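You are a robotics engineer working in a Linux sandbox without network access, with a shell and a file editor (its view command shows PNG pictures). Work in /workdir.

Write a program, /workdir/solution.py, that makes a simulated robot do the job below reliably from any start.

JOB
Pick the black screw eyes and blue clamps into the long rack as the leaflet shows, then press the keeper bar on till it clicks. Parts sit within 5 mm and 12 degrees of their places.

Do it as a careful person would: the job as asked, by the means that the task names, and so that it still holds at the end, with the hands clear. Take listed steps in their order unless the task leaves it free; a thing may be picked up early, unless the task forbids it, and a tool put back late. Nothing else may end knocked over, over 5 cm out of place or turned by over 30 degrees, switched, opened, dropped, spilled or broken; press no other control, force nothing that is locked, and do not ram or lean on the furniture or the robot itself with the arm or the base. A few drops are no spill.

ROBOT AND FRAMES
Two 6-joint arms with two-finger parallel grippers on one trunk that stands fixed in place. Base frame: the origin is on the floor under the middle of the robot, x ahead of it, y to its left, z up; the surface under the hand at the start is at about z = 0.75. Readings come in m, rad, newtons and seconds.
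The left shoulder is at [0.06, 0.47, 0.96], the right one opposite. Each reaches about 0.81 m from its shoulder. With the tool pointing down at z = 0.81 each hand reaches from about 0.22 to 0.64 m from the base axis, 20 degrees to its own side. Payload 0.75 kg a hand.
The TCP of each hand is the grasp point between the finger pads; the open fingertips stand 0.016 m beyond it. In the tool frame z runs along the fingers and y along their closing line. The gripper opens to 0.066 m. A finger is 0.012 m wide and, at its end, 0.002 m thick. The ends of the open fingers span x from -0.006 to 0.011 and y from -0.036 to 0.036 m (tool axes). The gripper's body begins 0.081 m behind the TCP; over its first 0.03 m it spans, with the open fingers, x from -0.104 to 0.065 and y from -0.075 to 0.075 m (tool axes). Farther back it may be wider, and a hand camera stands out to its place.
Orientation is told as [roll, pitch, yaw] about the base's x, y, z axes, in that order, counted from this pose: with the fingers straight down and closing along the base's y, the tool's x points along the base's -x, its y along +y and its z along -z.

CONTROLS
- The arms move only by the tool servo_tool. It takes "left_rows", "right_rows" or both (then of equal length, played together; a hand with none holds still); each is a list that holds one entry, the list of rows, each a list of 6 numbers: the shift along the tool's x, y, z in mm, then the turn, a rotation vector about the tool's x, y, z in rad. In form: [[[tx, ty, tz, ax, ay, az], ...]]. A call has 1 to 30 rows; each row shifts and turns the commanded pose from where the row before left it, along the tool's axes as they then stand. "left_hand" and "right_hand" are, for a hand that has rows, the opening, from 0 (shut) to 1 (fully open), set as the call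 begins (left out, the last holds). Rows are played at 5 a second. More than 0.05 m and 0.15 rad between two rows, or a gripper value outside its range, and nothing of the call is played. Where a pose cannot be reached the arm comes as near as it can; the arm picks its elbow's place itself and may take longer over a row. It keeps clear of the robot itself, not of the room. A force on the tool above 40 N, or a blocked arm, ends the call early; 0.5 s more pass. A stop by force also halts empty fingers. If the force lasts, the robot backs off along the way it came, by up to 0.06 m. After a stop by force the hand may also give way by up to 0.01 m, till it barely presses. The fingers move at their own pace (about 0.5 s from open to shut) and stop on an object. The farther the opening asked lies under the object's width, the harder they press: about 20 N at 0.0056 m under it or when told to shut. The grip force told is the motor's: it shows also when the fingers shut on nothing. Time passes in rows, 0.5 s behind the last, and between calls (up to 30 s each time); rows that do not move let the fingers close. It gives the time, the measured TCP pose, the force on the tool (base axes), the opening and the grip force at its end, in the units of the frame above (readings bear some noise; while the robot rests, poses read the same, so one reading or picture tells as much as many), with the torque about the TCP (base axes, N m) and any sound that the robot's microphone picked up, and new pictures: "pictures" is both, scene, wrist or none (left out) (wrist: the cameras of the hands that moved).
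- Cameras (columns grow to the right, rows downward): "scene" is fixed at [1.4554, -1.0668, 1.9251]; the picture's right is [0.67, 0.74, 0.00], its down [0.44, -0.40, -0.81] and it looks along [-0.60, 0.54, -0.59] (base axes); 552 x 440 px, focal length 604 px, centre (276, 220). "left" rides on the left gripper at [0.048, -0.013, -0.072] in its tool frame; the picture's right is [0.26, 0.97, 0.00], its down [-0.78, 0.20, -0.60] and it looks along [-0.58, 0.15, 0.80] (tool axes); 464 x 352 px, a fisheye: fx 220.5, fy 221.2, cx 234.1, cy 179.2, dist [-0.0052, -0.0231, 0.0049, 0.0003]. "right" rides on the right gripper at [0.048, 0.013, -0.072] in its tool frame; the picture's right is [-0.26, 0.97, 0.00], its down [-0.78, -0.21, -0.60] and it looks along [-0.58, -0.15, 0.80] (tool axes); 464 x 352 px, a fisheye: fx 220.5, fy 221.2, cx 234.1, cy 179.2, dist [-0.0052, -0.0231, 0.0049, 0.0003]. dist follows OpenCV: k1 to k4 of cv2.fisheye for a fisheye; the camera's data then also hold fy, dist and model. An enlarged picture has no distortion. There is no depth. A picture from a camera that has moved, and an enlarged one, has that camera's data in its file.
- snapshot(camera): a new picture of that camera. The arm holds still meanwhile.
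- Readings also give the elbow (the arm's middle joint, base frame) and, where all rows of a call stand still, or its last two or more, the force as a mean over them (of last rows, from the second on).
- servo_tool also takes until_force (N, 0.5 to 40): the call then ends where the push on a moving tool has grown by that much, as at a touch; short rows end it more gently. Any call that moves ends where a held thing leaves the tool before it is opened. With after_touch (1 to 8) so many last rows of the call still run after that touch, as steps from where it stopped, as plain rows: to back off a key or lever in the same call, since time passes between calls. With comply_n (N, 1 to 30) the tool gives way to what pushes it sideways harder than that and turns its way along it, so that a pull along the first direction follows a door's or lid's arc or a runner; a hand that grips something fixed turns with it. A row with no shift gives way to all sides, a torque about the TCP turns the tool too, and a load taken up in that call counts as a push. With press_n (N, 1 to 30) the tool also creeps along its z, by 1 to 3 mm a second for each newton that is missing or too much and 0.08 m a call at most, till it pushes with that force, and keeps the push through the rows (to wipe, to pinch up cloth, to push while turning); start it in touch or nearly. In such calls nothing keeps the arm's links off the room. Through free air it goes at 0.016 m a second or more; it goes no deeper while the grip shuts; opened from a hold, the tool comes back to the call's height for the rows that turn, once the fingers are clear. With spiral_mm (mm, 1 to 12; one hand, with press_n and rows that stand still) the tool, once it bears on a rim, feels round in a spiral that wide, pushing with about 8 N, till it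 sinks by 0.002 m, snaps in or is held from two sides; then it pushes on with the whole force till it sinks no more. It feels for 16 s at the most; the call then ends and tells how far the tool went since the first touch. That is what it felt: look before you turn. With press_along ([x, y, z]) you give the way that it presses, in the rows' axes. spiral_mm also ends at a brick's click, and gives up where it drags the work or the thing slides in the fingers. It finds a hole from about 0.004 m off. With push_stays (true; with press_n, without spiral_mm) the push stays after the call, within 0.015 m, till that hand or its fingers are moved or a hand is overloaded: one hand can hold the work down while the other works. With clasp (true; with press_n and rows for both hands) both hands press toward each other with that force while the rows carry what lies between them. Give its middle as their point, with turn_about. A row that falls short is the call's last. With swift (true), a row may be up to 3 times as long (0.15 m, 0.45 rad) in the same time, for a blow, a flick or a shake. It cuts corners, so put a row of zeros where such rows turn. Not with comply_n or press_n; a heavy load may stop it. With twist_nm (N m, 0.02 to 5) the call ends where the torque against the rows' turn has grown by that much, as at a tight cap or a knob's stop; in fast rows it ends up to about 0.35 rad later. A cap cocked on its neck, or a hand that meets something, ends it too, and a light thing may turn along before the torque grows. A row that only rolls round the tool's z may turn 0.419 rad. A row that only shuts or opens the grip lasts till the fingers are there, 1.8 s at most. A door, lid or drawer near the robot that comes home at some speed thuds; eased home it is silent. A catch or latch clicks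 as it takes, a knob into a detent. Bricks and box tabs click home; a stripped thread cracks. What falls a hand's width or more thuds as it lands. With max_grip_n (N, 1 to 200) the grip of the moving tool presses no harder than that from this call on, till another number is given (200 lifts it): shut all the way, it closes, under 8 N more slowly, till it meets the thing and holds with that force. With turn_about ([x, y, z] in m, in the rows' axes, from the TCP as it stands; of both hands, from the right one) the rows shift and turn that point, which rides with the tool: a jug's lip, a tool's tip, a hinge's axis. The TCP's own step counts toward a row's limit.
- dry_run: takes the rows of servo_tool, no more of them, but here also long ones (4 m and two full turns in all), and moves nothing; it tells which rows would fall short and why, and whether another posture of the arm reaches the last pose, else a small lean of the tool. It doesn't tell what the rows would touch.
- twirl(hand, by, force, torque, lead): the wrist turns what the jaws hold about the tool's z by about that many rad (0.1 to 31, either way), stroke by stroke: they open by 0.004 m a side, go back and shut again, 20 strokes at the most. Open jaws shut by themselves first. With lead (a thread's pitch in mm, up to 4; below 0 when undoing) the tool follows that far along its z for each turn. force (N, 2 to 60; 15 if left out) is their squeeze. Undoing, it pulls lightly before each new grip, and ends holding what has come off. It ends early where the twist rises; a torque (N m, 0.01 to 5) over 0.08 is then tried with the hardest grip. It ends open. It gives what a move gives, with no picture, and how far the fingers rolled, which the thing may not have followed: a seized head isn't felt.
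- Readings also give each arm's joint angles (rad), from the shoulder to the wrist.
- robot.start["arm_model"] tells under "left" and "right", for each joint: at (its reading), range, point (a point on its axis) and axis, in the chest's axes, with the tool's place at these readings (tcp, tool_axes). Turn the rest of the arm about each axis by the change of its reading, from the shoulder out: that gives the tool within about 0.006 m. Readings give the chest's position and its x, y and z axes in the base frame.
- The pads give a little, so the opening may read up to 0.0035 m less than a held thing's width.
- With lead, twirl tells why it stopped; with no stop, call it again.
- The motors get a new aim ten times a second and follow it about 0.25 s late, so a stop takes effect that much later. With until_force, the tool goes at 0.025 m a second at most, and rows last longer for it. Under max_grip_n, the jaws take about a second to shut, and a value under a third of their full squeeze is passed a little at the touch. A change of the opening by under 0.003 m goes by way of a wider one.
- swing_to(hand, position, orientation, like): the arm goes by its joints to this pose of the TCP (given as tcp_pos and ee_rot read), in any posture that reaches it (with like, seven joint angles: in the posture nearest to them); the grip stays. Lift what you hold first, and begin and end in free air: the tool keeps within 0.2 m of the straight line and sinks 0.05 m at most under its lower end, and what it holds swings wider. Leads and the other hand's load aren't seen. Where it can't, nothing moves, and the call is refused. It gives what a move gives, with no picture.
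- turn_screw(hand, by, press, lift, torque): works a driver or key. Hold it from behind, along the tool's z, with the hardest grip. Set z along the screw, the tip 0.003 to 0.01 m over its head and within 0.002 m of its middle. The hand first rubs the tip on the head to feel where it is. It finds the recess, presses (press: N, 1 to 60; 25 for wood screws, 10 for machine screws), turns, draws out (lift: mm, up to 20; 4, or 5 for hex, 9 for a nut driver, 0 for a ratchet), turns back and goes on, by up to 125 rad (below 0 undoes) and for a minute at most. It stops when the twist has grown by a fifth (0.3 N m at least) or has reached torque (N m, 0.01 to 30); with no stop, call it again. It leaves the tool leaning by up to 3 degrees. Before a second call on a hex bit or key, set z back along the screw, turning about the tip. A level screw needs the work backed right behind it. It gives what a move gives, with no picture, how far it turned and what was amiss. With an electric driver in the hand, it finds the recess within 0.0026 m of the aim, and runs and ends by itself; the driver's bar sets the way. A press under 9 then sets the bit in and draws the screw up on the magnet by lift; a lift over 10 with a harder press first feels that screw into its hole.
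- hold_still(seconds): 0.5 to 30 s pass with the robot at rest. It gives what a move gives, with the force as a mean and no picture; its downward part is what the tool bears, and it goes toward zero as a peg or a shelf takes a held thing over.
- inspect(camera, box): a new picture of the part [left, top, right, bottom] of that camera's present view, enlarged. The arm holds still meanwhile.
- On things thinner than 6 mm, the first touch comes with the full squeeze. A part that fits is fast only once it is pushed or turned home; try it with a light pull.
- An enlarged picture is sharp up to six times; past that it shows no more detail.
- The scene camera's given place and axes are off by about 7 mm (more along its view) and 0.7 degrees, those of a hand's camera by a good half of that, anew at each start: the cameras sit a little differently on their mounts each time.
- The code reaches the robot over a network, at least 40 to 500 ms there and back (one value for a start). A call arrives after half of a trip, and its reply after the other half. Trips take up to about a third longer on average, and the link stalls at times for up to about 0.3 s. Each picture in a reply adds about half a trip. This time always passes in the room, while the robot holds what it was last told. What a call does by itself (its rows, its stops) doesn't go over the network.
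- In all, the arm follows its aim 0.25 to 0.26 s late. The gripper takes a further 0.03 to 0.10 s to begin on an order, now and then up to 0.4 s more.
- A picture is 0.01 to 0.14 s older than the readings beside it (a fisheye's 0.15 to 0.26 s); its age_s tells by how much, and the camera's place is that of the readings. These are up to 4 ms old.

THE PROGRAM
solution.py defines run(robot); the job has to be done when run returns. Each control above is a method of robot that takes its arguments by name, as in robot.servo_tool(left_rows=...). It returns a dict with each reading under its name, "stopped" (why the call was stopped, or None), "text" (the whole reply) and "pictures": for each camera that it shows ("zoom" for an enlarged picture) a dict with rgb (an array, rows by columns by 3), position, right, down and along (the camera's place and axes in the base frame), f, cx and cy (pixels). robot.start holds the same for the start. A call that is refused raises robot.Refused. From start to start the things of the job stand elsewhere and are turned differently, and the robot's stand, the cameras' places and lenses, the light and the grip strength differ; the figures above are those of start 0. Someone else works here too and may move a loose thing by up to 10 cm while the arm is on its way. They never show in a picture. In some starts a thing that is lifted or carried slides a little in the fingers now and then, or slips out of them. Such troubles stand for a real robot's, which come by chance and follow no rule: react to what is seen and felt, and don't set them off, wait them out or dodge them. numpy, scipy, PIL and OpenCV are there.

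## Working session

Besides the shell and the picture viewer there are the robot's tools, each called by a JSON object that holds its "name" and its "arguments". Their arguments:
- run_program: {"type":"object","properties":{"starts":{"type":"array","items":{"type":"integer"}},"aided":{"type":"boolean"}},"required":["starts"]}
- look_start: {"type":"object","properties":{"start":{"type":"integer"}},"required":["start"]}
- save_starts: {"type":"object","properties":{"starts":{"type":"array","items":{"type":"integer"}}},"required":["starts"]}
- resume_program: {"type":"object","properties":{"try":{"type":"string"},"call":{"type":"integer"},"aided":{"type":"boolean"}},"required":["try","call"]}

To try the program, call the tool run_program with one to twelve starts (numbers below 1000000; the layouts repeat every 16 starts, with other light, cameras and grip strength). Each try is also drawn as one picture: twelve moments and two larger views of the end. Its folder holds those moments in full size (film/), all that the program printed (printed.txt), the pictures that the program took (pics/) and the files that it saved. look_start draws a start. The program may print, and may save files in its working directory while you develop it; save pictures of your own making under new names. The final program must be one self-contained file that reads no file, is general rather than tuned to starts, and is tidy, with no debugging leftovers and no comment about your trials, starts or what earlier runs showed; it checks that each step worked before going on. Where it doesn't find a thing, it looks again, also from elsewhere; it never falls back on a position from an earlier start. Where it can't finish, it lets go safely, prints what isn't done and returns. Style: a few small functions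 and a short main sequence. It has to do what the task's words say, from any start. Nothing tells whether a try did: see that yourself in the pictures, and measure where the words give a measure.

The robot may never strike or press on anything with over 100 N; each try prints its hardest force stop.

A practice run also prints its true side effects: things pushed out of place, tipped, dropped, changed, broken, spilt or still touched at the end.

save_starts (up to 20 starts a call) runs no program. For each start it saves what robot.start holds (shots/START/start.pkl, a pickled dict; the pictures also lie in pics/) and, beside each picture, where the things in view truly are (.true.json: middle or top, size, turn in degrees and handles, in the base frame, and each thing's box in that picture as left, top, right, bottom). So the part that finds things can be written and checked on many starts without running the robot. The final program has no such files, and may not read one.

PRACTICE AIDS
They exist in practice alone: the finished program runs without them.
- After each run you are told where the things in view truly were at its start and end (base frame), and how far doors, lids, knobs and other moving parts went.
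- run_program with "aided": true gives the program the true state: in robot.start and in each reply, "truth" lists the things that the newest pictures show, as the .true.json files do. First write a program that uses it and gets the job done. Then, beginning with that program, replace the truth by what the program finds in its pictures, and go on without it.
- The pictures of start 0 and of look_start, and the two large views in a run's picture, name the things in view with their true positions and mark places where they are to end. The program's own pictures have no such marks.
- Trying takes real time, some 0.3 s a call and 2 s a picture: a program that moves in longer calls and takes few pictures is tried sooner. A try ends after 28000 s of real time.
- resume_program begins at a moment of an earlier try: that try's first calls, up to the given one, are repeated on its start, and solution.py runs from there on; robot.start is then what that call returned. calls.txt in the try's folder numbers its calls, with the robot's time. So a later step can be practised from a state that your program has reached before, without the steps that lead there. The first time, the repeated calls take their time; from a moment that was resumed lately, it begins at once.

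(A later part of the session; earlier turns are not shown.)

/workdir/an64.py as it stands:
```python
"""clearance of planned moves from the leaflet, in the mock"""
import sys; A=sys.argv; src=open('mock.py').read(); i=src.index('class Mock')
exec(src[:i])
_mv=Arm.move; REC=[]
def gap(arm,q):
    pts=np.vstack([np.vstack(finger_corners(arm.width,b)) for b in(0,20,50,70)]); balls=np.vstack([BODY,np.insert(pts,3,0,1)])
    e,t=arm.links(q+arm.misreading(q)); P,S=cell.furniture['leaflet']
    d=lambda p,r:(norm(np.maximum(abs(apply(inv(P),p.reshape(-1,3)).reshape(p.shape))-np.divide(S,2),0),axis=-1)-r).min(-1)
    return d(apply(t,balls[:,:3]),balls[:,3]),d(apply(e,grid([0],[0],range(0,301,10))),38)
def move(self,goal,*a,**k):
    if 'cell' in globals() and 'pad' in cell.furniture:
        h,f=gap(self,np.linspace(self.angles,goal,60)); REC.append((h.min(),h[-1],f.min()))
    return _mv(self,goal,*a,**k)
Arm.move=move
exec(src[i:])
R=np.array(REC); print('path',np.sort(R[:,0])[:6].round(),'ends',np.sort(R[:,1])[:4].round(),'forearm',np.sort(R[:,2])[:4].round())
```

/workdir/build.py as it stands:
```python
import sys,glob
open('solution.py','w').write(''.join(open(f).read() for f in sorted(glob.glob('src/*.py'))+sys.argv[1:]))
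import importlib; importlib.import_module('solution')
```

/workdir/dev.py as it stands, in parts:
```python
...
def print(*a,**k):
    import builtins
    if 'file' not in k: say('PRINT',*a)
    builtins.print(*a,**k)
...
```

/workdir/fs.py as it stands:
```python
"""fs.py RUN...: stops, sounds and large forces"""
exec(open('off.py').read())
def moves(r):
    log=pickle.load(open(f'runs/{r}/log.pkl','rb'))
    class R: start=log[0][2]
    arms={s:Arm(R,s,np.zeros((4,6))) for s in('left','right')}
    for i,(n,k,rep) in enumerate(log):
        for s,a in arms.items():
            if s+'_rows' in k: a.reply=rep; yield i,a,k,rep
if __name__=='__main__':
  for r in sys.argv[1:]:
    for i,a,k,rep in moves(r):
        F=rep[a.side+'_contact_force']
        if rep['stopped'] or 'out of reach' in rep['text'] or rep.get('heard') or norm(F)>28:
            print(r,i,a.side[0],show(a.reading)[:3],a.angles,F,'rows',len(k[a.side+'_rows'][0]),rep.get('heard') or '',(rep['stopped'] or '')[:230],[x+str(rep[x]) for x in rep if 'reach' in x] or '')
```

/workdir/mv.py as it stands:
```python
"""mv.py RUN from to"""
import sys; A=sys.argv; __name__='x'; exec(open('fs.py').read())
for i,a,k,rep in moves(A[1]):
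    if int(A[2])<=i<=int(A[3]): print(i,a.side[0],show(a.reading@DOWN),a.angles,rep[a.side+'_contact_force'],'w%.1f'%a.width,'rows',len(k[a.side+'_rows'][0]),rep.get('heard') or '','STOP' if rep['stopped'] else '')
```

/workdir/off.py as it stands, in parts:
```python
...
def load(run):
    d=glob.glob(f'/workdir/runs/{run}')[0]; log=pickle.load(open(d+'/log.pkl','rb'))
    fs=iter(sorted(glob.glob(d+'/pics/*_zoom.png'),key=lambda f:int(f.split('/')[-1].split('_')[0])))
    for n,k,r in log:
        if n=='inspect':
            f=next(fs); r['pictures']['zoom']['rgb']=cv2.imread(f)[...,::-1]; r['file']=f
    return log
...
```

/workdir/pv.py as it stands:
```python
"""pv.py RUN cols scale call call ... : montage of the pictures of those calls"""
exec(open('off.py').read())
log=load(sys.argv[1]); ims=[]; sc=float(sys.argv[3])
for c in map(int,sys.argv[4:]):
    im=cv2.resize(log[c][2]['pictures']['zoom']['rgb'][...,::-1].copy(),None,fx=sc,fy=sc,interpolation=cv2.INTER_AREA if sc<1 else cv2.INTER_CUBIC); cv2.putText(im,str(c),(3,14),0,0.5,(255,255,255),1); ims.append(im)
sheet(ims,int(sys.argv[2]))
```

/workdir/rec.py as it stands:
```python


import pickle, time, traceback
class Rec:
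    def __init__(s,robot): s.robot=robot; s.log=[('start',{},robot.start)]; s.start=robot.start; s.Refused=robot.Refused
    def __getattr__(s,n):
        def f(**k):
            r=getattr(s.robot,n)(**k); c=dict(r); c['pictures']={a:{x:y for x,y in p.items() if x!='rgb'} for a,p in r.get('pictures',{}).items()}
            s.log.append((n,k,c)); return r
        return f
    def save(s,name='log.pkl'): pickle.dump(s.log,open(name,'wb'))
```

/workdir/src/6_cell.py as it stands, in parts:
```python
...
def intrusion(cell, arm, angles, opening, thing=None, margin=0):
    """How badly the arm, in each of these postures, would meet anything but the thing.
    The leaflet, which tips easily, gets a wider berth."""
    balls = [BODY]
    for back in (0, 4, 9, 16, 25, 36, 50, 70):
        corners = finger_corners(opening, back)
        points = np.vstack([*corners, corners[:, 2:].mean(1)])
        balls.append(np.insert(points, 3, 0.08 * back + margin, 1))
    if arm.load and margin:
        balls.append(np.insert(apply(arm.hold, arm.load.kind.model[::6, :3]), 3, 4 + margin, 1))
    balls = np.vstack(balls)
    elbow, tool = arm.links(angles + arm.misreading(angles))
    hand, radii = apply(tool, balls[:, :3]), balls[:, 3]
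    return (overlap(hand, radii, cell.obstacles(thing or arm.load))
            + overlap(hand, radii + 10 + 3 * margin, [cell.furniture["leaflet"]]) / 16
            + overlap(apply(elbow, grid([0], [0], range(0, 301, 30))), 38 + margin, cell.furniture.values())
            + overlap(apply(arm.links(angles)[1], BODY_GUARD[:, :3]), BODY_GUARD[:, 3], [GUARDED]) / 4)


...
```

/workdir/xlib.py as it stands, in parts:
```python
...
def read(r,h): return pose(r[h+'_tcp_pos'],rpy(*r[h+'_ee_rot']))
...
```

```bash
cd /workdir && sed -i 's/radii + 10 + 3 \* margin/radii + 14 + 2 * margin/' src/6_cell.py && export OMP_NUM_THREADS=1 && printf '%s\n' 0 1 2 3 4 5 6 8 9 10 11 12 13 14 15 | xargs -P2 -I{} sh -c 'python an64.py {} | tail -4 | sed "s/The rack is filled.*/OK/" | tr "\n" " " | cut -c1-230; echo' | grep .
```

```text
OK 0 calls 305 cpu 47 path [14. 14. 21. 23. 23. 23.] ends [14. 21. 23. 23.] forearm [29. 31. 33. 33.] 
OK 1 calls 371 cpu 50 path [26. 26. 37. 38. 42. 43.] ends [26. 37. 43. 43.] forearm [58. 58. 66. 66.] 
Setback: the blue clamp sits askew in the fingers. OK 3 calls 342 cpu 49 path [13. 13. 13. 29. 39. 39.] ends [13. 13. 29. 39.] forearm [36. 37. 47. 47.] 
OK 2 calls 436 cpu 63 path [18. 18. 18. 18. 19. 19.] ends [18. 18. 18. 19.] forearm [20. 20. 23. 24.] 
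OK 5 calls 330 cpu 50 path [18. 19. 19. 23. 25. 27.] ends [19. 19. 23. 25.] forearm [ 91.  92. 104. 104.] 
Setback: there is no safe grip on a blue clamp. Not done: 1 x blue clamp, 1 x keeper bar. 4 calls 614 cpu 118 path [31. 31. 31. 35. 35. 41.] ends [31. 31. 35. 41.] forearm [14. 14. 14. 14.] 
OK 6 calls 398 cpu 58 path [16. 16. 16. 16. 18. 20.] ends [16. 16. 16. 18.] forearm [48. 48. 58. 58.] 
OK 9 calls 334 cpu 44 path [18. 18. 18. 18. 18. 18.] ends [18. 18. 18. 18.] forearm [30. 30. 30. 32.] 
OK 8 calls 346 cpu 47 path [20. 20. 20. 20. 20. 22.] ends [20. 20. 20. 22.] forearm [17. 17. 18. 18.] 
OK 11 calls 295 cpu 42 path [17. 17. 17. 17. 39. 39.] ends [17. 17. 17. 39.] forearm [71. 71. 75. 77.] 
OK 10 calls 357 cpu 50 path [23. 23. 24. 24. 25. 25.] ends [23. 24. 24. 25.] forearm [68. 68. 69. 69.] 
OK 13 calls 304 cpu 37 path [ 4.  4.  4. 13. 13. 13.] ends [ 4.  4. 13. 14.] forearm [26. 26. 32. 37.] 
OK 12 calls 382 cpu 53 path [13. 13. 16. 16. 16. 17.] ends [13. 16. 16. 17.] forearm [71. 71. 72. 83.] 
OK 14 calls 352 cpu 44 path [45. 47. 62. 64. 64. 66.] ends [47. 64. 66. 68.] forearm [ 87.  87. 118. 118.] 
OK 15 calls 361 cpu 45 path [30. 31. 32. 32. 38. 38.] ends [30. 32. 32. 38.] forearm [82. 82. 83. 83.] 
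```

```bash
cd /workdir && grep -m1 -B5 'no safe grip' tmp/mock4.txt | cut -c1-170; grep -m2 find_furn tmp/mock4.txt | cut -c1-170; grep -m1 -B9 'askew' tmp/mock3.txt | grep -v settle | cut -c1-170; grep -h -A5 'transfer clamp<5[01]' runs/033_start164/out.txt | cut -c1-150; grep 'plan_with.* R ' tmp/mock13.txt | cut -c1-150
```

```text
[189] transfer clamp<509.1 -110.3 758.9|-101.3 -0.0 -0.0>
[199]   identify clamp [ 509.6 -108.2  758.9] ok <510.4 -112.5 757.1|-101.3 -0.0 0.0> plain n100/104 s0.69/0.71 
[199]  examine R seated=False <72.9 -192.5 -9.9|-101.3 -0.0 0.0> 
[199]  plan_with plan 913.0 L grip<-17.4 -12.9 2.8|178.8 25.7 -33.7> to<313.1 -132.2 767.1|-120.0 0.0 0.0> cpu3
[199]  plan_with plan 768.8 R grip<-17.5 -12.8 2.4|11.4 -9.4 20.3> to<420.1 4.2 773.0|-0.1 0.0 0.0> 
[199]  transfer FAILED there is no safe grip on a blue clamp
[21] find_furniture leaflet<371.4 -458.8 752.0|4.9 0.0 0.0> pad<388.2 80.4 740.0|0.3 0.0 0.0> foam<689.0 -99.5 760.0|0.0 0.0 0.0> 
[68]  find_furniture leaflet<370.4 -459.7 752.0|4.9 0.0 0.0> pad<389.1 79.7 740.0|-0.0 0.0 0.0> foam<689.7 -100.6 760.0|-0.1 0.0 0.0> 
[158]  examine L seated=False <-181.2 -21.0 -5.8|73.0 14.9 -90.1> 
[158]  plan_with plan 22.3 L grip<-2.8 -2.3 1.1|-5.5 -3.4 -70.3> to<262.5 -48.6 771.8|131.2 9.9 -41.0> 
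[158]  plan_with plan 29.9 R grip<-2.9 -2.5 1.6|156.4 -5.0 60.4> to<264.7 11.4 771.8|71.2 9.9 -41.0> 
[158]  pick L clamp<206.3 108.5 761.2|72.9 14.9 -90.1>
[166]   check_hold w2.3 grip<-7.7 -4.8 1.3|151.0 -5.4 -101.6> FREE n19/31 s0.34/0.84 rack False n0 s0.00 
[166]  plan_with plan inf 
[166]  transfer FAILED the blue clamp sits askew in the fingers
[190] transfer clamp<509.1 -117.6 759.2|-101.6 7.0 -27.4>
[196]   identify clamp [ 509.5 -115.5  759.4] ok <513.7 -115.4 758.3|-101.3 6.7 -25.6> FREE n44/167 s0.29/0.84 
[196]  examine R seated=False <76.0 -192.4 -8.7|-100.9 6.7 -25.6> 
[196]  plan_with plan 470.5 L grip<-3.5 -4.8 -0.1|146.2 6.7 -71.1> to<317.8 74.5 771.8|11.2 9.9 -41.0> 
[196]  plan_with plan 11.6 R grip<-17.7 -11.7 0.7|14.9 0.0 30.0> to<420.8 1.7 773.0|-0.3 0.0 0.0> 
[196]  pick R clamp<513.7 -115.4 758.3|-101.3 6.7 -25.6>
[74]  plan_with plan 38.7 R grip<-35.0 -0.5 -0.5|0.0 0.0 -45.0> to<257.5 -78.0 772.1|-90.0 0.0 40.0> 
[101]  plan_with plan 4.0 R grip<-35.0 0.0 -2.7|0.0 0.0 -0.0> to<244.9 -70.7 763.9|-150.0 0.0 0.0> 
[158]  plan_with plan 0.0 R grip<-17.4 -13.0 0.3|14.9 0.0 -0.0> to<364.1 5.0 773.0|1.0 0.0 0.0> 
[166]  plan_with plan 0.0 R grip<-17.4 -13.0 0.3|14.9 0.0 -0.0> to<364.4 5.4 773.0|1.0 0.0 0.0> 
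[220]  plan_with plan 1.5 R grip<-17.5 -12.6 0.3|14.9 0.0 10.0> to<365.6 -101.9 773.0|0.9 0.0 0.0> 
[230]  plan_with plan 0.5 R grip<-17.5 -12.6 0.3|14.9 0.0 10.0> to<365.6 -101.9 773.0|0.9 0.0 0.0> 
[280]  plan_with plan 4.0 R grip<-8.0 0.0 -4.0|180.0 0.0 -0.0> to<257.5 -63.4 769.0|90.0 0.0 0.0> 
```

```bash
cd /workdir && grep -h -m1 -B3 'plan_with.* R ' tmp/mock13.txt runs/023_start93/out.txt | cut -c1-150;  grep -h  'plan_with.* R ' runs/023_start93/out.txt | head -5| cut -c1-150; export OMP_NUM_THREADS=1; SRC=/workdir/bak/src_033 python an64.py 13 | tail -1;  grep -h 'plan_with.* R ' tmp/mock13.txt | head -2 | cut -c1-150; python build.py rec.py dev.py; rm -rf bak/src_035; cp -r src bak/src_035
```

```text
[74]   identify eye [260.1 228.3 765.4] ok <246.1 231.5 764.3|169.9 -0.0 -0.0> plain n222/224 s0.89/0.90 
[74]  examine L seated=False <-131.2 206.2 -2.7|169.0 -0.0 -0.0> 
[74]  plan_with plan 0.0 L grip<-35.0 0.0 -2.7|0.0 0.0 -0.0> to<406.0 68.9 777.8|0.9 0.0 0.0> 
[74]  plan_with plan 38.7 R grip<-35.0 -0.5 -0.5|0.0 0.0 -45.0> to<257.5 -78.0 772.1|-90.0 0.0 40.0> 
--
[74]   identify eye [260.7 232.1 759.7] ok <245.1 233.3 763.0|170.5 -0.0 -0.0> plain n198/202 s0.81/0.83 
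[74]  examine L seated=False <-132.0 205.2 -4.0|170.0 -0.0 -0.0> 
[74]  plan_with plan 0.0 L grip<-35.0 0.0 -2.7|0.0 0.0 -0.0> to<404.5 70.5 777.8|0.5 0.0 0.0> 
[74]  plan_with plan 229.5 R grip<-35.0 0.1 0.1|-7.1 7.1 -45.4> to<257.3 -77.5 772.1|-90.0 0.0 40.0> 
[74]  plan_with plan 229.5 R grip<-35.0 0.1 0.1|-7.1 7.1 -45.4> to<257.3 -77.5 772.1|-90.0 0.0 40.0> 
[103]  plan_with plan 4.0 R grip<-35.0 0.0 -2.7|0.0 0.0 -0.0> to<244.7 -70.2 763.9|-150.0 0.0 0.0> 
[161]  plan_with plan 0.0 R grip<-17.4 -13.0 0.3|14.9 0.0 -0.0> to<362.0 6.3 773.0|0.6 0.0 0.0> 
[169]  plan_with plan 0.0 R grip<-17.4 -13.0 0.3|14.9 0.0 -0.0> to<363.3 5.0 773.0|0.6 0.0 0.0> 
[227]  plan_with plan 0.9 R grip<-17.4 -13.0 1.2|14.9 10.0 -0.0> to<365.8 -106.5 773.0|1.0 0.0 0.0> 
path [-13. -13. -13. -11. -11. -11.] ends [-13. -13. -11. -11.] forearm [24. 24. 30. 34.]
[74]  plan_with plan 39.5 R grip<-35.0 -0.5 -0.5|0.0 0.0 -45.0> to<257.5 -78.1 772.1|-90.0 0.0 40.0> 
[101]  plan_with plan 4.0 R grip<-35.0 0.0 -2.7|0.0 0.0 -0.0> to<244.9 -70.8 763.9|-150.0 0.0 0.0> 
```

```bash
cd /workdir && export OMP_NUM_THREADS=1; sed 's/REC.append((h.min(),h\[-1\],f.min()))/REC.append((h.min(),h[-1],f.min())); h[-1]<12 and print("TIGHT",len(_robot[0].log),self.side,show(self.tool_at(goal)@DOWN),h[-1],[x.name for x in traceback.extract_stack()[-5:-1]],show(cell.furniture["leaflet"][0]))/' an64.py > tmp/e.py; python tmp/e.py 13 | tail -4
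```

```text
TIGHT 231 right [ 441.1 -210.2  838.2  -65.4    0.   -10. ] 3.903708899326567 ['transfer', 'g', 'insert', 'travel'] [ 336.6 -522.6  870.9    0.8  -62.     0. ]
The rack is filled and the keeper bar is on.
13 calls 304 cpu 36
path [ 4.  4.  4. 13. 13. 13.] ends [ 4.  4. 13. 14.] forearm [26. 26. 32. 37.]
```

{"name": "run_program", "arguments": {"starts": [171,173,174,175,178,183,184,185]}}

```text
start 171: the program ran to its end; ended at 501 s after 331 calls; force stops 0; side effects: none; picture: runs/035_start171/film.png
truly, at the start (base frame, m): peg rack middle [0.438, 0.08, 0.789], turned -90.0 degrees; black screw eye middle [0.431, 0.425, 0.753], turned -37.0 degrees; black screw eye middle [0.327, 0.223, 0.764], turned 41.0 degrees; black screw eye middle [0.268, -0.015, 0.758], turned 106.0 degrees; blue spring clamp middle [0.381, -0.167, 0.767], turned -69.0 degrees; blue spring clamp middle [0.254, 0.355, 0.756], turned 116.0 degrees; blue spring clamp middle [0.276, 0.115, 0.766], turned -153.0 degrees; keeper bar middle [0.475, 0.0, 0.775], turned -90.0 degrees; clamp lever middle [0.366, -0.174, 0.767], turned to -0.0 degrees (shut 0.0, open 27.0); test pad middle [0.39, 0.08, 0.755], turned -90.0 degrees; clamp lever middle [0.269, 0.129, 0.763], turned to -0.0 degrees (shut 0.0, open 27.0); clamp lever middle [0.267, 0.363, 0.763], turned to -0.0 degrees (shut 0.0, open 27.0); rack leaflet middle [0.39, -0.457, 0.883], turned -88.0 degrees; screw eye middle [0.696, -0.166, 0.793], turned -74.0 degrees; spring clamp middle [0.697, -0.059, 0.796], turned 60.0 degrees; clamp lever middle [0.712, -0.067, 0.796], turned to -0.0 degrees (shut 0.0, open 27.0)
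truly, at the end (base frame, m): peg rack middle [0.437, 0.081, 0.789], turned -89.0 degrees; black screw eye middle [0.438, 0.216, 0.778], turned 179.0 degrees; black screw eye middle [0.438, 0.169, 0.778], turned -180.0 degrees; black screw eye middle [0.438, 0.122, 0.778], turned 179.0 degrees; blue spring clamp middle [0.423, -0.041, 0.773], turned -1.0 degrees; blue spring clamp middle [0.421, 0.012, 0.773], turned 0.0 degrees; blue spring clamp middle [0.419, 0.068, 0.773], turned 1.0 degrees; keeper bar middle [0.463, 0.169, 0.815], turned -89.0 degrees; rack leaflet middle [0.39, -0.457, 0.883], turned -88.0 degrees
truly, parts that move: clamp lever turns from 0 (shut) to 27 (open) degrees: -0 at the start, -0 to -0 on the way, -0 at the end; clamp lever turns from 0 (shut) to 27 (open) degrees: -0 at the start, -0 to -0 on the way, -0 at the end; clamp lever turns from 0 (shut) to 27 (open) degrees: -0 at the start, -0 to -0 on the way, -0 at the end; clamp lever turns from 0 (shut) to 27 (open) degrees: -0 at the start, -0 to -0 on the way, -0 at the end; clamp lever turns from 0 (shut) to 27 (open) degrees: -0 at the start, -0 to -0 on the way, -0 at the end; clamp lever turns from 0 (shut) to 27 (open) degrees: -0 at the start, -0 to -0 on the way, -0 at the end; clamp lever turns from 0 (shut) to 27 (open) degrees: -0 at the start, -0 to -0 on the way, -0 at the end; clamp lever turns from 0 (shut) to 27 (open) degrees: -0 at the start, -0 to -0 on the way, -0 at the end
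The rack is filled and the keeper bar is on.

start 173: the program ran to its end; ended at 553 s after 305 calls; force stops 0; side effects: none; picture: runs/035_start173/film.png
truly, at the start (base frame, m): peg rack middle [0.382, 0.028, 0.789], turned -89.0 degrees; black screw eye middle [0.295, 0.326, 0.76], turned 56.0 degrees; black screw eye middle [0.272, 0.227, 0.764], turned -10.0 degrees; black screw eye middle [0.275, -0.019, 0.764], turned 123.0 degrees; blue spring clamp middle [0.415, -0.194, 0.767], turned 100.0 degrees; blue spring clamp middle [0.377, 0.234, 0.767], turned 96.0 degrees; blue spring clamp middle [0.25, -0.137, 0.767], turned 113.0 degrees; keeper bar middle [0.419, -0.051, 0.775], turned -89.0 degrees; clamp lever middle [0.264, -0.13, 0.767], turned to -0.0 degrees (shut 0.0, open 27.0); test pad middle [0.334, 0.027, 0.755], turned -89.0 degrees; clamp lever middle [0.43, -0.19, 0.767], turned to -0.0 degrees (shut 0.0, open 27.0); clamp lever middle [0.392, 0.236, 0.767], turned to -0.0 degrees (shut 0.0, open 27.0); clamp tray middle [0.512, 0.26, 0.766], turned -90.0 degrees
truly, at the end (base frame, m): peg rack middle [0.379, 0.029, 0.789], turned -88.0 degrees; black screw eye middle [0.377, 0.164, 0.778], turned -179.0 degrees; black screw eye middle [0.38, 0.071, 0.778], turned -178.0 degrees; black screw eye middle [0.379, 0.117, 0.778], turned -180.0 degrees; blue spring clamp middle [0.364, -0.093, 0.773], turned 2.0 degrees; blue spring clamp middle [0.365, -0.04, 0.773], turned 1.0 degrees; blue spring clamp middle [0.362, 0.015, 0.773], turned 2.0 degrees; keeper bar middle [0.403, 0.118, 0.815], turned -88.0 degrees; rack leaflet middle [0.348, -0.527, 0.883], turned -96.0 degrees
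truly, parts that move: clamp lever turns from 0 (shut) to 27 (open) degrees: -0 at the start, -0 to -0 on the way, -0 at the end; clamp lever turns from 0 (shut) to 27 (open) degrees: -0 at the start, -0 to -0 on the way, -0 at the end; clamp lever turns from 0 (shut) to 27 (open) degrees: -0 at the start, -0 to -0 on the way, -0 at the end; clamp lever turns from 0 (shut) to 27 (open) degrees: -0 at the start, -0 to -0 on the way, -0 at the end; clamp lever turns from 0 (shut) to 27 (open) degrees: -0 at the start, -0 to -0 on the way, -0 at the end; clamp lever turns from 0 (shut) to 27 (open) degrees: -0 at the start, -0 to -0 on the way, -0 at the end; clamp lever turns from 0 (shut) to 27 (open) degrees: -0 at the start, -0 to -0 on the way, -0 at the end; clamp lever turns from 0 (shut) to 27 (open) degrees: -0 at the start, -0 to -0 on the way, -0 at the end
The rack is filled and the keeper bar is on.

start 174: the program ran to its end; ended at 663 s after 373 calls; force stops 0; side effects: none; picture: runs/035_start174/film.png
truly, at the start (base frame, m): peg rack middle [0.421, 0.005, 0.789], turned -89.0 degrees; black screw eye middle [0.339, 0.288, 0.763], turned -88.0 degrees; black screw eye middle [0.414, 0.281, 0.764], turned 109.0 degrees; black screw eye middle [0.319, -0.006, 0.764], turned 60.0 degrees; blue spring clamp middle [0.267, -0.175, 0.767], turned 88.0 degrees; blue spring clamp middle [0.273, 0.083, 0.767], turned -148.0 degrees; blue spring clamp middle [0.341, -0.228, 0.767], turned -47.0 degrees; keeper bar middle [0.459, -0.075, 0.775], turned -89.0 degrees; clamp lever middle [0.283, -0.174, 0.767], turned to -0.0 degrees (shut 0.0, open 27.0); clamp lever middle [0.264, 0.096, 0.767], turned to -0.0 degrees (shut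 0.0, open 27.0); clamp lever middle [0.33, -0.24, 0.767], turned to -0.0 degrees (shut 0.0, open 27.0); test pad middle [0.373, 0.004, 0.755], turned -89.0 degrees
truly, at the end (base frame, m): peg rack middle [0.421, 0.008, 0.789], turned -89.0 degrees; black screw eye middle [0.42, 0.097, 0.778], turned -180.0 degrees; black screw eye middle [0.42, 0.144, 0.778], turned -179.0 degrees; black screw eye middle [0.421, 0.05, 0.778], turned 180.0 degrees; blue spring clamp middle [0.404, -0.059, 0.773], turned 2.0 degrees; blue spring clamp middle [0.403, -0.005, 0.773], turned 0.0 degrees; blue spring clamp middle [0.404, -0.116, 0.773], turned 1.0 degrees; keeper bar middle [0.445, 0.097, 0.815], turned -89.0 degrees; rack leaflet middle [0.383, -0.575, 0.883], turned -85.0 degrees
truly, parts that move: clamp lever turns from 0 (shut) to 27 (open) degrees: -0 at the start, -0 to -0 on the way, -0 at the end; clamp lever turns from 0 (shut) to 27 (open) degrees: -0 at the start, -0 to -0 on the way, -0 at the end; clamp lever turns from 0 (shut) to 27 (open) degrees: -0 at the start, -0 to -0 on the way, -0 at the end; clamp lever turns from 0 (shut) to 27 (open) degrees: -0 at the start, -0 to -0 on the way, -0 at the end; clamp lever turns from 0 (shut) to 27 (open) degrees: -0 at the start, -0 to -0 on the way, -0 at the end; clamp lever turns from 0 (shut) to 27 (open) degrees: -0 at the start, -0 to -0 on the way, -0 at the end; clamp lever turns from 0 (shut) to 27 (open) degrees: -0 at the start, -0 to -0 on the way, -0 at the end; clamp lever turns from 0 (shut) to 27 (open) degrees: -0 at the start, -0 to -0 on the way, -0 at the end
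The rack is filled and the keeper bar is on.

start 175: the program ran to its end; ended at 632 s after 334 calls; force stops 0; side effects: none; picture: runs/035_start175/film.png
truly, at the start (base frame, m): peg rack middle [0.388, 0.077, 0.789], turned -91.0 degrees; black screw eye middle [0.29, 0.302, 0.764], turned -170.0 degrees; black screw eye middle [0.277, 0.172, 0.764], turned -94.0 degrees; black screw eye middle [0.225, -0.074, 0.764], turned -113.0 degrees; blue spring clamp middle [0.302, -0.112, 0.767], turned -2.0 degrees; blue spring clamp middle [0.389, 0.291, 0.767], turned -1.0 degrees; blue spring clamp middle [0.246, -0.203, 0.767], turned 103.0 degrees; keeper bar middle [0.423, -0.05, 0.775], turned -90.0 degrees; clamp lever middle [0.302, -0.128, 0.767], turned to -0.0 degrees (shut 0.0, open 27.0); clamp lever middle [0.261, -0.198, 0.767], turned to -0.0 degrees (shut 0.0, open 27.0); clamp lever middle [0.389, 0.275, 0.767], turned to -0.0 degrees (shut 0.0, open 27.0); test pad middle [0.34, 0.03, 0.755], turned -90.0 degrees; clamp tray middle [0.512, 0.26, 0.766], turned -90.0 degrees; rack leaflet middle [0.325, -0.491, 0.883], turned -89.0 degrees; screw eye middle [0.646, -0.217, 0.793], turned -75.0 degrees; spring clamp middle [0.647, -0.11, 0.796], turned 60.0 degrees
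truly, at the end (base frame, m): peg rack middle [0.388, 0.077, 0.789], turned -91.0 degrees; black screw eye middle [0.39, 0.166, 0.778], turned 179.0 degrees; black screw eye middle [0.393, 0.213, 0.778], turned 178.0 degrees; black screw eye middle [0.389, 0.118, 0.778], turned 178.0 degrees; blue spring clamp middle [0.369, 0.009, 0.773], turned -1.0 degrees; blue spring clamp middle [0.371, 0.065, 0.773], turned -1.0 degrees; blue spring clamp middle [0.369, -0.044, 0.773], turned -1.0 degrees; keeper bar middle [0.415, 0.165, 0.815], turned 89.0 degrees; rack leaflet middle [0.325, -0.491, 0.883], turned -89.0 degrees
truly, parts that move: clamp lever turns from 0 (shut) to 27 (open) degrees: -0 at the start, -0 to -0 on the way, -0 at the end; clamp lever turns from 0 (shut) to 27 (open) degrees: -0 at the start, -0 to -0 on the way, -0 at the end; clamp lever turns from 0 (shut) to 27 (open) degrees: -0 at the start, -0 to -0 on the way, -0 at the end; clamp lever turns from 0 (shut) to 27 (open) degrees: -0 at the start, -0 to -0 on the way, -0 at the end; clamp lever turns from 0 (shut) to 27 (open) degrees: -0 at the start, -0 to -0 on the way, -0 at the end; clamp lever turns from 0 (shut) to 27 (open) degrees: -0 at the start, -0 to -0 on the way, -0 at the end; clamp lever turns from 0 (shut) to 27 (open) degrees: -0 at the start, -0 to -0 on the way, -0 at the end; clamp lever turns from 0 (shut) to 27 (open) degrees: -0 at the start, -0 to -0 on the way, -0 at the end
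The rack is filled and the keeper bar is on.

start 178: the program ran to its end; ended at 976 s after 546 calls; force stops 0; side effects: none; picture: runs/035_start178/film.png
truly, at the start (base frame, m): peg rack middle [0.488, 0.03, 0.789], turned -90.0 degrees; black screw eye middle [0.496, 0.362, 0.753], turned -5.0 degrees; black screw eye middle [0.333, 0.153, 0.766], turned -24.0 degrees; black screw eye middle [0.375, -0.237, 0.764], turned 15.0 degrees; blue spring clamp middle [0.474, -0.24, 0.767], turned -102.0 degrees; blue spring clamp middle [0.32, -0.058, 0.764], turned -150.0 degrees; blue spring clamp middle [0.533, -0.224, 0.767], turned 67.0 degrees; keeper bar middle [0.524, -0.05, 0.775], turned -90.0 degrees; test pad middle [0.44, 0.03, 0.755], turned -90.0 degrees; clamp lever middle [0.312, -0.045, 0.762], turned to -0.0 degrees (shut 0.0, open 27.0); clamp lever middle [0.459, -0.238, 0.767], turned to -0.0 degrees (shut 0.0, open 27.0); clamp lever middle [0.548, -0.23, 0.767], turned to -0.0 degrees (shut 0.0, open 27.0); clamp tray middle [0.612, 0.26, 0.766], turned -90.0 degrees; rack leaflet middle [0.45, -0.512, 0.883], turned -92.0 degrees
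truly, at the end (base frame, m): peg rack middle [0.487, 0.031, 0.789], turned -89.0 degrees; black screw eye middle [0.489, 0.119, 0.778], turned 180.0 degrees; black screw eye middle [0.488, 0.073, 0.778], turned 180.0 degrees; black screw eye middle [0.486, 0.167, 0.778], turned -180.0 degrees; blue spring clamp middle [0.469, 0.017, 0.773], turned 1.0 degrees; blue spring clamp middle [0.469, -0.038, 0.773], turned 1.0 degrees; blue spring clamp middle [0.47, -0.091, 0.773], turned 1.0 degrees; keeper bar middle [0.512, 0.119, 0.815], turned -90.0 degrees; rack leaflet middle [0.45, -0.512, 0.883], turned -92.0 degrees
truly, parts that move: clamp lever turns from 0 (shut) to 27 (open) degrees: -0 at the start, -0 to -0 on the way, -0 at the end; clamp lever turns from 0 (shut) to 27 (open) degrees: -0 at the start, -0 to -0 on the way, -0 at the end; clamp lever turns from 0 (shut) to 27 (open) degrees: -0 at the start, -0 to -0 on the way, -0 at the end; clamp lever turns from 0 (shut) to 27 (open) degrees: -0 at the start, -0 to -0 on the way, -0 at the end; clamp lever turns from 0 (shut) to 27 (open) degrees: -0 at the start, -0 to -0 on the way, -0 at the end; clamp lever turns from 0 (shut) to 27 (open) degrees: -0 at the start, -0 to -0 on the way, -0 at the end; clamp lever turns from 0 (shut) to 27 (open) degrees: -0 at the start, -0 to -0 on the way, -0 at the end; clamp lever turns from 0 (shut) to 27 (open) degrees: -0 at the start, -0 to -0 on the way, -0 at the end
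Setback: a keeper bar has moved.
The rack is filled and the keeper bar is on.

start 183: the program ran to its end; ended at 1705 s after 1046 calls; force stops 0; side effects: none; picture: runs/035_start183/film.png
truly, at the start (base frame, m): peg rack middle [0.448, -0.074, 0.789], turned -87.0 degrees; black screw eye middle [0.384, 0.273, 0.759], turned 155.0 degrees; black screw eye middle [0.295, 0.161, 0.764], turned -100.0 degrees; black screw eye middle [0.332, -0.089, 0.764], turned 75.0 degrees; blue spring clamp middle [0.342, -0.289, 0.767], turned -79.0 degrees; blue spring clamp middle [0.268, 0.047, 0.768], turned -96.0 degrees; blue spring clamp middle [0.275, -0.138, 0.764], turned -79.0 degrees; keeper bar middle [0.523, -0.133, 0.758], turned -93.0 degrees; clamp lever middle [0.327, -0.293, 0.767], turned to -0.0 degrees (shut 0.0, open 27.0); clamp lever middle [0.269, 0.05, 0.752], turned to -0.0 degrees (shut 0.0, open 27.0); rack leaflet middle [0.399, -0.563, 0.883], turned -92.0 degrees; clamp lever middle [0.262, -0.14, 0.756], turned to -0.0 degrees (shut 0.0, open 27.0); test pad middle [0.39, -0.02, 0.755], turned -90.0 degrees; screw eye middle [0.696, -0.267, 0.793], turned -74.0 degrees; spring clamp middle [0.697, -0.16, 0.796], turned 60.0 degrees; clamp tray middle [0.562, 0.21, 0.766], turned -90.0 degrees
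truly, at the end (base frame, m): peg rack middle [0.444, -0.071, 0.789], turned -87.0 degrees; black screw eye middle [0.442, 0.017, 0.778], turned -179.0 degrees; black screw eye middle [0.438, 0.064, 0.778], turned -178.0 degrees; black screw eye middle [0.444, -0.031, 0.778], turned -178.0 degrees; blue spring clamp middle [0.433, -0.193, 0.773], turned 2.0 degrees; blue spring clamp middle [0.43, -0.139, 0.773], turned 3.0 degrees; blue spring clamp middle [0.426, -0.087, 0.773], turned 3.0 degrees; keeper bar middle [0.524, -0.13, 0.758], turned -86.0 degrees; rack leaflet middle [0.399, -0.563, 0.883], turned -92.0 degrees; clamp lever middle [0.435, -0.209, 0.773], turned to -0.0 degrees (shut 0.0, open 27.0)
truly, parts that move: clamp lever turns from 0 (shut) to 27 (open) degrees: -0 at the start, -0 to -0 on the way, -0 at the end; clamp lever turns from 0 (shut) to 27 (open) degrees: -0 at the start, -0 to -0 on the way, -0 at the end; clamp lever turns from 0 (shut) to 27 (open) degrees: -0 at the start, -0 to -0 on the way, -0 at the end; clamp lever turns from 0 (shut) to 27 (open) degrees: -0 at the start, -0 to -0 on the way, -0 at the end; clamp lever turns from 0 (shut) to 27 (open) degrees: -0 at the start, -0 to -0 on the way, -0 at the end; clamp lever turns from 0 (shut) to 27 (open) degrees: -0 at the start, -0 to -0 on the way, -0 at the end; clamp lever turns from 0 (shut) to 27 (open) degrees: -0 at the start, -0 to -0 on the way, -0 at the end; clamp lever turns from 0 (shut) to 27 (open) degrees: -0 at the start, -0 to -0 on the way, -0 at the end
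Setback: the fingers do not get past a keeper bar.
Setback: the fingers do not get past a keeper bar.
Setback: no loose keeper bar is in sight.
Setback: a keeper bar is no longer where it was.
Setback: a keeper bar is no longer where it was.
Setback: a keeper bar is no longer where it was.
Setback: a keeper bar is no longer where it was.
Setback: a keeper bar is no longer where it was.
Not done: 1 x keeper bar.

start 184: the program ran to its end; ended at 580 s after 376 calls; force stops 0; side effects: none; picture: runs/035_start184/film.png
truly, at the start (base frame, m): peg rack middle [0.438, 0.18, 0.789], turned -90.0 degrees; black screw eye middle [0.441, 0.449, 0.764], turned 52.0 degrees; black screw eye middle [0.309, 0.409, 0.764], turned -98.0 degrees; black screw eye middle [0.464, -0.095, 0.764], turned 170.0 degrees; blue spring clamp middle [0.31, 0.039, 0.767], turned -176.0 degrees; blue spring clamp middle [0.307, 0.193, 0.767], turned 34.0 degrees; blue spring clamp middle [0.358, -0.077, 0.767], turned -1.0 degrees; keeper bar middle [0.475, 0.1, 0.775], turned -90.0 degrees; clamp lever middle [0.316, 0.18, 0.767], turned to -0.0 degrees (shut 0.0, open 27.0); test pad middle [0.39, 0.18, 0.755], turned -90.0 degrees; clamp lever middle [0.308, 0.054, 0.767], turned to -0.0 degrees (shut 0.0, open 27.0); clamp lever middle [0.358, -0.093, 0.767], turned to -0.0 degrees (shut 0.0, open 27.0); clamp tray middle [0.562, 0.41, 0.766], turned -90.0 degrees; eye tray middle [0.562, 0.565, 0.766], turned -90.0 degrees; rack leaflet middle [0.381, -0.387, 0.883], turned -92.0 degrees
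truly, at the end (base frame, m): peg rack middle [0.434, 0.183, 0.789], turned -89.0 degrees; black screw eye middle [0.434, 0.272, 0.778], turned -180.0 degrees; black screw eye middle [0.437, 0.223, 0.778], turned -180.0 degrees; black screw eye middle [0.435, 0.318, 0.778], turned 180.0 degrees; blue spring clamp middle [0.418, 0.115, 0.773], turned 0.0 degrees; blue spring clamp middle [0.417, 0.169, 0.773], turned 1.0 degrees; blue spring clamp middle [0.419, 0.062, 0.773], turned 1.0 degrees; keeper bar middle [0.459, 0.271, 0.815], turned -89.0 degrees; rack leaflet middle [0.381, -0.387, 0.883], turned -92.0 degrees
truly, parts that move: clamp lever turns from 0 (shut) to 27 (open) degrees: -0 at the start, -0 to -0 on the way, -0 at the end; clamp lever turns from 0 (shut) to 27 (open) degrees: -0 at the start, -0 to -0 on the way, -0 at the end; clamp lever turns from 0 (shut) to 27 (open) degrees: -0 at the start, -0 to -0 on the way, -0 at the end; clamp lever turns from 0 (shut) to 27 (open) degrees: -0 at the start, -0 to -0 on the way, -0 at the end; clamp lever turns from 0 (shut) to 27 (open) degrees: -0 at the start, -0 to -0 on the way, -0 at the end; clamp lever turns from 0 (shut) to 27 (open) degrees: -0 at the start, -0 to -0 on the way, -0 at the end; clamp lever turns from 0 (shut) to 27 (open) degrees: -0 at the start, -0 to -0 on the way, -0 at the end; clamp lever turns from 0 (shut) to 27 (open) degrees: -0 at the start, -0 to -0 on the way, -0 at the end
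The rack is filled and the keeper bar is on.

start 185: the program ran to its end; ended at 588 s after 336 calls; force stops 0; side effects: none; picture: runs/035_start185/film.png
truly, at the start (base frame, m): peg rack middle [0.438, 0.13, 0.789], turned -90.0 degrees; black screw eye middle [0.332, 0.256, 0.764], turned 141.0 degrees; black screw eye middle [0.377, 0.474, 0.753], turned 6.0 degrees; black screw eye middle [0.307, 0.086, 0.764], turned -47.0 degrees; blue spring clamp middle [0.417, -0.12, 0.767], turned -171.0 degrees; blue spring clamp middle [0.329, -0.092, 0.767], turned -90.0 degrees; blue spring clamp middle [0.487, -0.086, 0.767], turned -28.0 degrees; keeper bar middle [0.475, 0.05, 0.775], turned -90.0 degrees; clamp lever middle [0.313, -0.093, 0.767], turned to -0.0 degrees (shut 0.0, open 27.0); clamp lever middle [0.414, -0.105, 0.767], turned to -0.0 degrees (shut 0.0, open 27.0); clamp lever middle [0.481, -0.101, 0.767], turned to -0.0 degrees (shut 0.0, open 27.0); test pad middle [0.39, 0.13, 0.755], turned -90.0 degrees; clamp tray middle [0.562, 0.36, 0.766], turned -90.0 degrees; rack leaflet middle [0.4, -0.419, 0.883], turned -94.0 degrees; eye tray middle [0.562, 0.515, 0.766], turned -90.0 degrees; screw eye middle [0.696, -0.116, 0.793], turned -74.0 degrees
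truly, at the end (base frame, m): peg rack middle [0.436, 0.131, 0.789], turned -89.0 degrees; black screw eye middle [0.438, 0.219, 0.778], turned 180.0 degrees; black screw eye middle [0.436, 0.266, 0.778], turned 179.0 degrees; black screw eye middle [0.437, 0.172, 0.778], turned 180.0 degrees; blue spring clamp middle [0.419, 0.062, 0.773], turned 1.0 degrees; blue spring clamp middle [0.421, 0.01, 0.773], turned 1.0 degrees; blue spring clamp middle [0.419, 0.118, 0.773], turned 1.0 degrees; keeper bar middle [0.461, 0.219, 0.815], turned -89.0 degrees; rack leaflet middle [0.4, -0.419, 0.883], turned -94.0 degrees
truly, parts that move: clamp lever turns from 0 (shut) to 27 (open) degrees: -0 at the start, -0 to -0 on the way, -0 at the end; clamp lever turns from 0 (shut) to 27 (open) degrees: -0 at the start, -0 to -0 on the way, -0 at the end; clamp lever turns from 0 (shut) to 27 (open) degrees: -0 at the start, -0 to -0 on the way, -0 at the end; clamp lever turns from 0 (shut) to 27 (open) degrees: -0 at the start, -0 to -0 on the way, -0 at the end; clamp lever turns from 0 (shut) to 27 (open) degrees: -0 at the start, -0 to -0 on the way, -0 at the end; clamp lever turns from 0 (shut) to 27 (open) degrees: -0 at the start, -0 to -0 on the way, -0 at the end; clamp lever turns from 0 (shut) to 27 (open) degrees: -0 at the start, -0 to -0 on the way, -0 at the end; clamp lever turns from 0 (shut) to 27 (open) degrees: -0 at the start, -0 to -0 on the way, -0 at the end
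The rack is filled and the keeper bar is on.
```

```bash
cd /workdir && awk '/transfer bar/{f=1} f' runs/035_start183/out.txt | grep -E 'bar|plan_with.* R |settle|find_furn' | grep -v -E 'FAILED|PRINT' | sed 's/leaflet<[^>]*>//' | cut -c1-135 | head -48
```

```text
[338] transfer bar<518.1 -130.9 757.8|87.8 -0.0 -0.0>
[344]   identify bar [ 518.1 -130.9  759.4] ok <518.2 -130.9 758.7|87.6 -0.1 -0.0> plain n260/269 s0.81/0.84 
[344]  plan_with plan 19.6 R grip<0.0 -2.5 -1.6|4.1 -9.1 -24.3> to<311.6 -78.8 769.0|90.0 0.0 0.0> 
[344]  pick R bar<518.2 -130.9 758.7|87.6 -0.1 -0.0>
[347]   settle True x2 z792 [-0.7  0.1  0.6] 
[349]   settle True x1 z784 [-1.1 -0.5 -0.3] 
[351]   settle False x2 z770 [1.9 2.1 5.3] 
[362]  identify bar [ 521.7 -129.9  764. ] ok <521.4 -130.3 757.4|-91.6 0.0 0.0> plain n126/126 s0.64/0.63 
[367]  identify bar [ 518.2 -164.6  764. ] ok <522.4 -130.9 755.9|88.7 -0.3 -0.3> FREE n87/99 s0.74/0.91 
[373]  identify bar [522.7 -86.4 764. ] ok <521.0 -129.0 759.1|-91.5 0.3 0.0> FREE n104/142 s0.52/0.72 
[387]  find_furniture  pad<386.3 -19.2 740.0|0.2 0.0 0.0> foam<733.2 -198.5 760.0|0.2 0.0 0.0> 
[419] transfer bar<521.4 -130.3 757.4|-91.6 0.0 0.0>
[425]   identify bar [ 521.4 -130.3  759. ] ok <521.3 -129.8 757.9|88.4 -0.1 -0.0> plain n223/225 s0.69/0.69 
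[425]  plan_with plan 24.4 R grip<-54.0 -2.5 -1.6|4.1 -9.1 -24.3> to<311.3 -79.2 769.0|90.0 0.0 0.0> 
[425]  pick R bar<521.3 -129.8 757.9|88.4 -0.1 -0.0>
[429]   settle True x1 z791 [-2.5 -0.8 -1.2] 
[431]   settle True x1 z783 [-0.3  1.1  0.8] 
[433]   settle False x2 z770 [3.2 2.5 6.7] 
[444]  identify bar [ 513.5 -111.8  764. ] NO <518.7 -126.2 763.8|92.4 0.0 0.0> plain n75/72 s0.38/0.37 
[450]  identify bar [ 509.6 -153.1  764. ] NO <516.9 -125.7 760.7|92.6 0.0 -0.0> plain n68/69 s0.59/0.59 
[460]  identify bar [493.2 -87.2 764. ] NO <518.3 -97.4 757.4|-87.4 0.0 -0.0> plain n78/79 s0.39/0.41 
[461]  identify bar [505.8 360.3 764. ] NO <506.8 356.6 755.7|-89.8 -0.0 0.0> plain n65/66 s0.33/0.34 
[471]  identify bar [ 510.5 -122.7  764. ] NO <505.0 -140.5 765.7|-77.4 16.2 -36.3> FREE n31/71 s0.16/0.41 
[484]  identify bar [ 511.9 -117.2  764. ] NO <503.0 -120.9 772.3|-97.7 -25.6 -45.8> FREE n62/94 s0.32/0.50 
[489]  find_furniture  pad<384.5 -18.3 740.0|0.2 0.0 0.0> foam<725.4 -205.1 760.0|-2.0 0.0 0.0> 
[561]  identify bar [ 510.5 -116.3  764. ] NO <514.9 -127.1 767.1|-87.6 -0.0 -0.0> plain n96/104 s0.49/0.53 
[566]  identify bar [ 508.8 -127.6  764. ] ok <517.0 -129.2 760.7|92.3 -0.0 0.0> plain n97/100 s0.55/0.57 
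[567]  identify bar [507.1 355.  764. ] NO <503.3 347.6 762.4|-90.1 -0.0 -0.0> plain n67/70 s0.34/0.35 
[572]  identify bar [492.8 -84.2 764. ] NO <514.0 -113.5 765.5|-90.9 -5.2 0.3> FREE n68/86 s0.35/0.43 
[573]  identify bar [509.7 358.3 764. ] NO <506.7 352.4 759.9|89.9 0.0 -0.0> plain n66/68 s0.33/0.34 
[577]  identify bar [530.4 332.2 764. ] NO <512.2 356.8 759.7|-90.3 -0.0 0.0> plain n62/62 s0.32/0.39 
[593]  find_furniture  pad<384.6 -20.0 740.0|0.0 0.0 0.0> foam<727.7 -206.1 760.0|-1.8 0.0 0.0> 
[625] transfer bar<517.0 -129.2 760.7|92.3 -0.0 0.0>
[631]   identify bar [ 517.  -129.2  762.3] NO <522.2 -128.5 759.8|92.4 -0.0 0.0> plain n118/118 s0.36/0.36 
[667]  identify bar [ 513.5 -112.9  764. ] ok <520.2 -123.6 762.6|-86.8 -0.0 0.0> plain n100/106 s0.50/0.54 
[675]  identify bar [485.3 -52.8 764. ] NO <517.6 -75.3 761.5|-88.5 -2.8 0.3> FREE n43/65 s0.22/0.33 
[679]  identify bar [532.2 332.9 764. ] NO <510.4 359.4 762.8|-89.5 -0.0 0.0> plain n50/51 s0.33/0.34 
[685]  identify bar [ 318.3 -379.6  764. ] NO <314.8 -408.0 758.0|-91.6 0.0 -0.0> plain n70/72 s0.48/0.47 
[696]  find_furniture  pad<386.5 -17.1 740.0|0.7 0.0 0.0> foam<729.4 -201.8 760.0|-1.3 0.0 0.0> 
[728] transfer bar<520.2 -123.6 762.6|-86.8 -0.0 0.0>
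[734]   identify bar [ 520.2 -123.6  764.2] NO <521.4 -127.9 759.3|92.8 -0.0 -0.0> plain n114/134 s0.35/0.35 
[770]  identify bar [505.5 355.1 764. ] NO <506.3 349.7 759.5|90.4 -0.0 0.0> plain n40/40 s0.32/0.32 
[771]  identify bar [ 511.4 -112.   764. ] ok <519.5 -127.3 759.7|-87.2 0.0 -0.0> plain n108/108 s0.55/0.55 
[781]  identify bar [493.7 -78.6 764. ] NO <517.7 -107.2 760.0|-87.6 -0.0 0.0> plain n68/73 s0.34/0.37 
[796]  find_furniture  pad<385.3 -18.9 740.0|0.3 0.0 0.0> foam<726.1 -205.7 760.0|-2.0 0.0 0.0> 
[828] transfer bar<519.5 -127.3 759.7|-87.2 0.0 -0.0>
[834]   identify bar [ 519.5 -127.3  761.4] NO <519.9 -128.7 758.6|92.4 -0.0 0.0> plain n119/118 s0.36/0.36 
[870]  identify bar [ 509.5 -116.6  764. ] ok <518.0 -125.9 759.2|-86.6 0.0 0.0> plain n106/107 s0.54/0.54 
```

```bash
cd /workdir && python mv.py 035_start183 349 353 | cut -c1-150; python mv.py 035_start183 431 435 | cut -c1-150; python pv.py 035_start183 3 1 344 348 425 430 628 631 || python - <<'E'
exec(open('off.py').read())
log=pickle.load(open('runs/035_start183/log.pkl','rb'))
print([i for i,(n,k,r) in enumerate(log) if n=='inspect' and (338<i<352 or 419<i<434 or 624<i<632)])
E
```

```text
349 r [ 510.9 -142.4  784.7  -90.9   11.3   23.9] [ 0.67  0.89  1.36 -0.27  0.46  2.51] [-8.1, -5.1, 2.6] w23.6 rows 3  
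350 r [ 519.3 -138.2  777.4  -90.8   11.5   24.4] [ 0.67  0.93  1.32 -0.27  0.46  2.52] [-11.1, -7.0, 8.5] w22.9 rows 4  
351 r [ 520.1 -137.7  776.8  -90.2   11.7   24.5] [ 0.66  0.93  1.32 -0.26  0.45  2.49] [-5.6, -3.0, 10.0] w22.9 rows 2  
352 l [ 250.   616.7 1125.8  -15.7   -3.8    0.3] [ 0.7  -0.2   1.55 -0.05  1.75  0.96] [-3.4, -1.5, -3.8] w45.1 rows 2  
353 r [ 520.  -138.2  856.   -90.1   11.1   23.9] [ 0.66  0.79  1.27 -0.19  0.65  2.4 ] [1.0, 0.9, -5.8] w23.8 rows 19  
431 r [ 514.5 -195.8  785.4  -89.8   11.5   24.4] [ 0.57  0.82  1.51 -0.19  0.36  2.34] [-8.1, -3.0, 4.1] w23.9 rows 3  
432 r [ 522.8 -192.6  778.4  -89.7   11.4   24.9] [ 0.57  0.85  1.47 -0.21  0.35  2.35] [-10.2, -7.1, 12.3] w23.3 rows 4  
433 r [ 523.9 -192.1  777.7  -90.    11.6   25.2] [ 0.57  0.86  1.47 -0.22  0.35  2.37] [-6.7, -3.2, 13.6] w23.2 rows 3  
434 l [ 250.4  618.4 1126.7  -15.5   -3.4   -0.1] [ 0.7  -0.19  1.54 -0.05  1.76  0.96] [-4.5, -2.0, -4.7] w44.8 rows 2  
435 r [ 520.7 -193.7  850.9  -90.2   11.    23.9] [ 0.57  0.7   1.44 -0.14  0.55  2.28] [1.5, 0.7, -7.7] w23.7 rows 19  
[342, 344, 348, 423, 425, 430, 625, 629, 631]Traceback (most recent call last):
  File "/workdir/pv.py", line 5, in <module>
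    im=cv2.resize(log[c][2]['pictures']['zoom']['rgb'][...,::-1].copy(),None,fx=sc,fy=sc,interpolation=cv2.INTER_AREA if sc<1 else cv2.INTER_CUBIC); cv2.putText(im,str(c),(3,14),0,0.5,(255,255,255),1); ims.append(im)
                  ~~~~~~~~~~~~~~~~~~~~~^^^^^^^^
KeyError: 'zoom'
```

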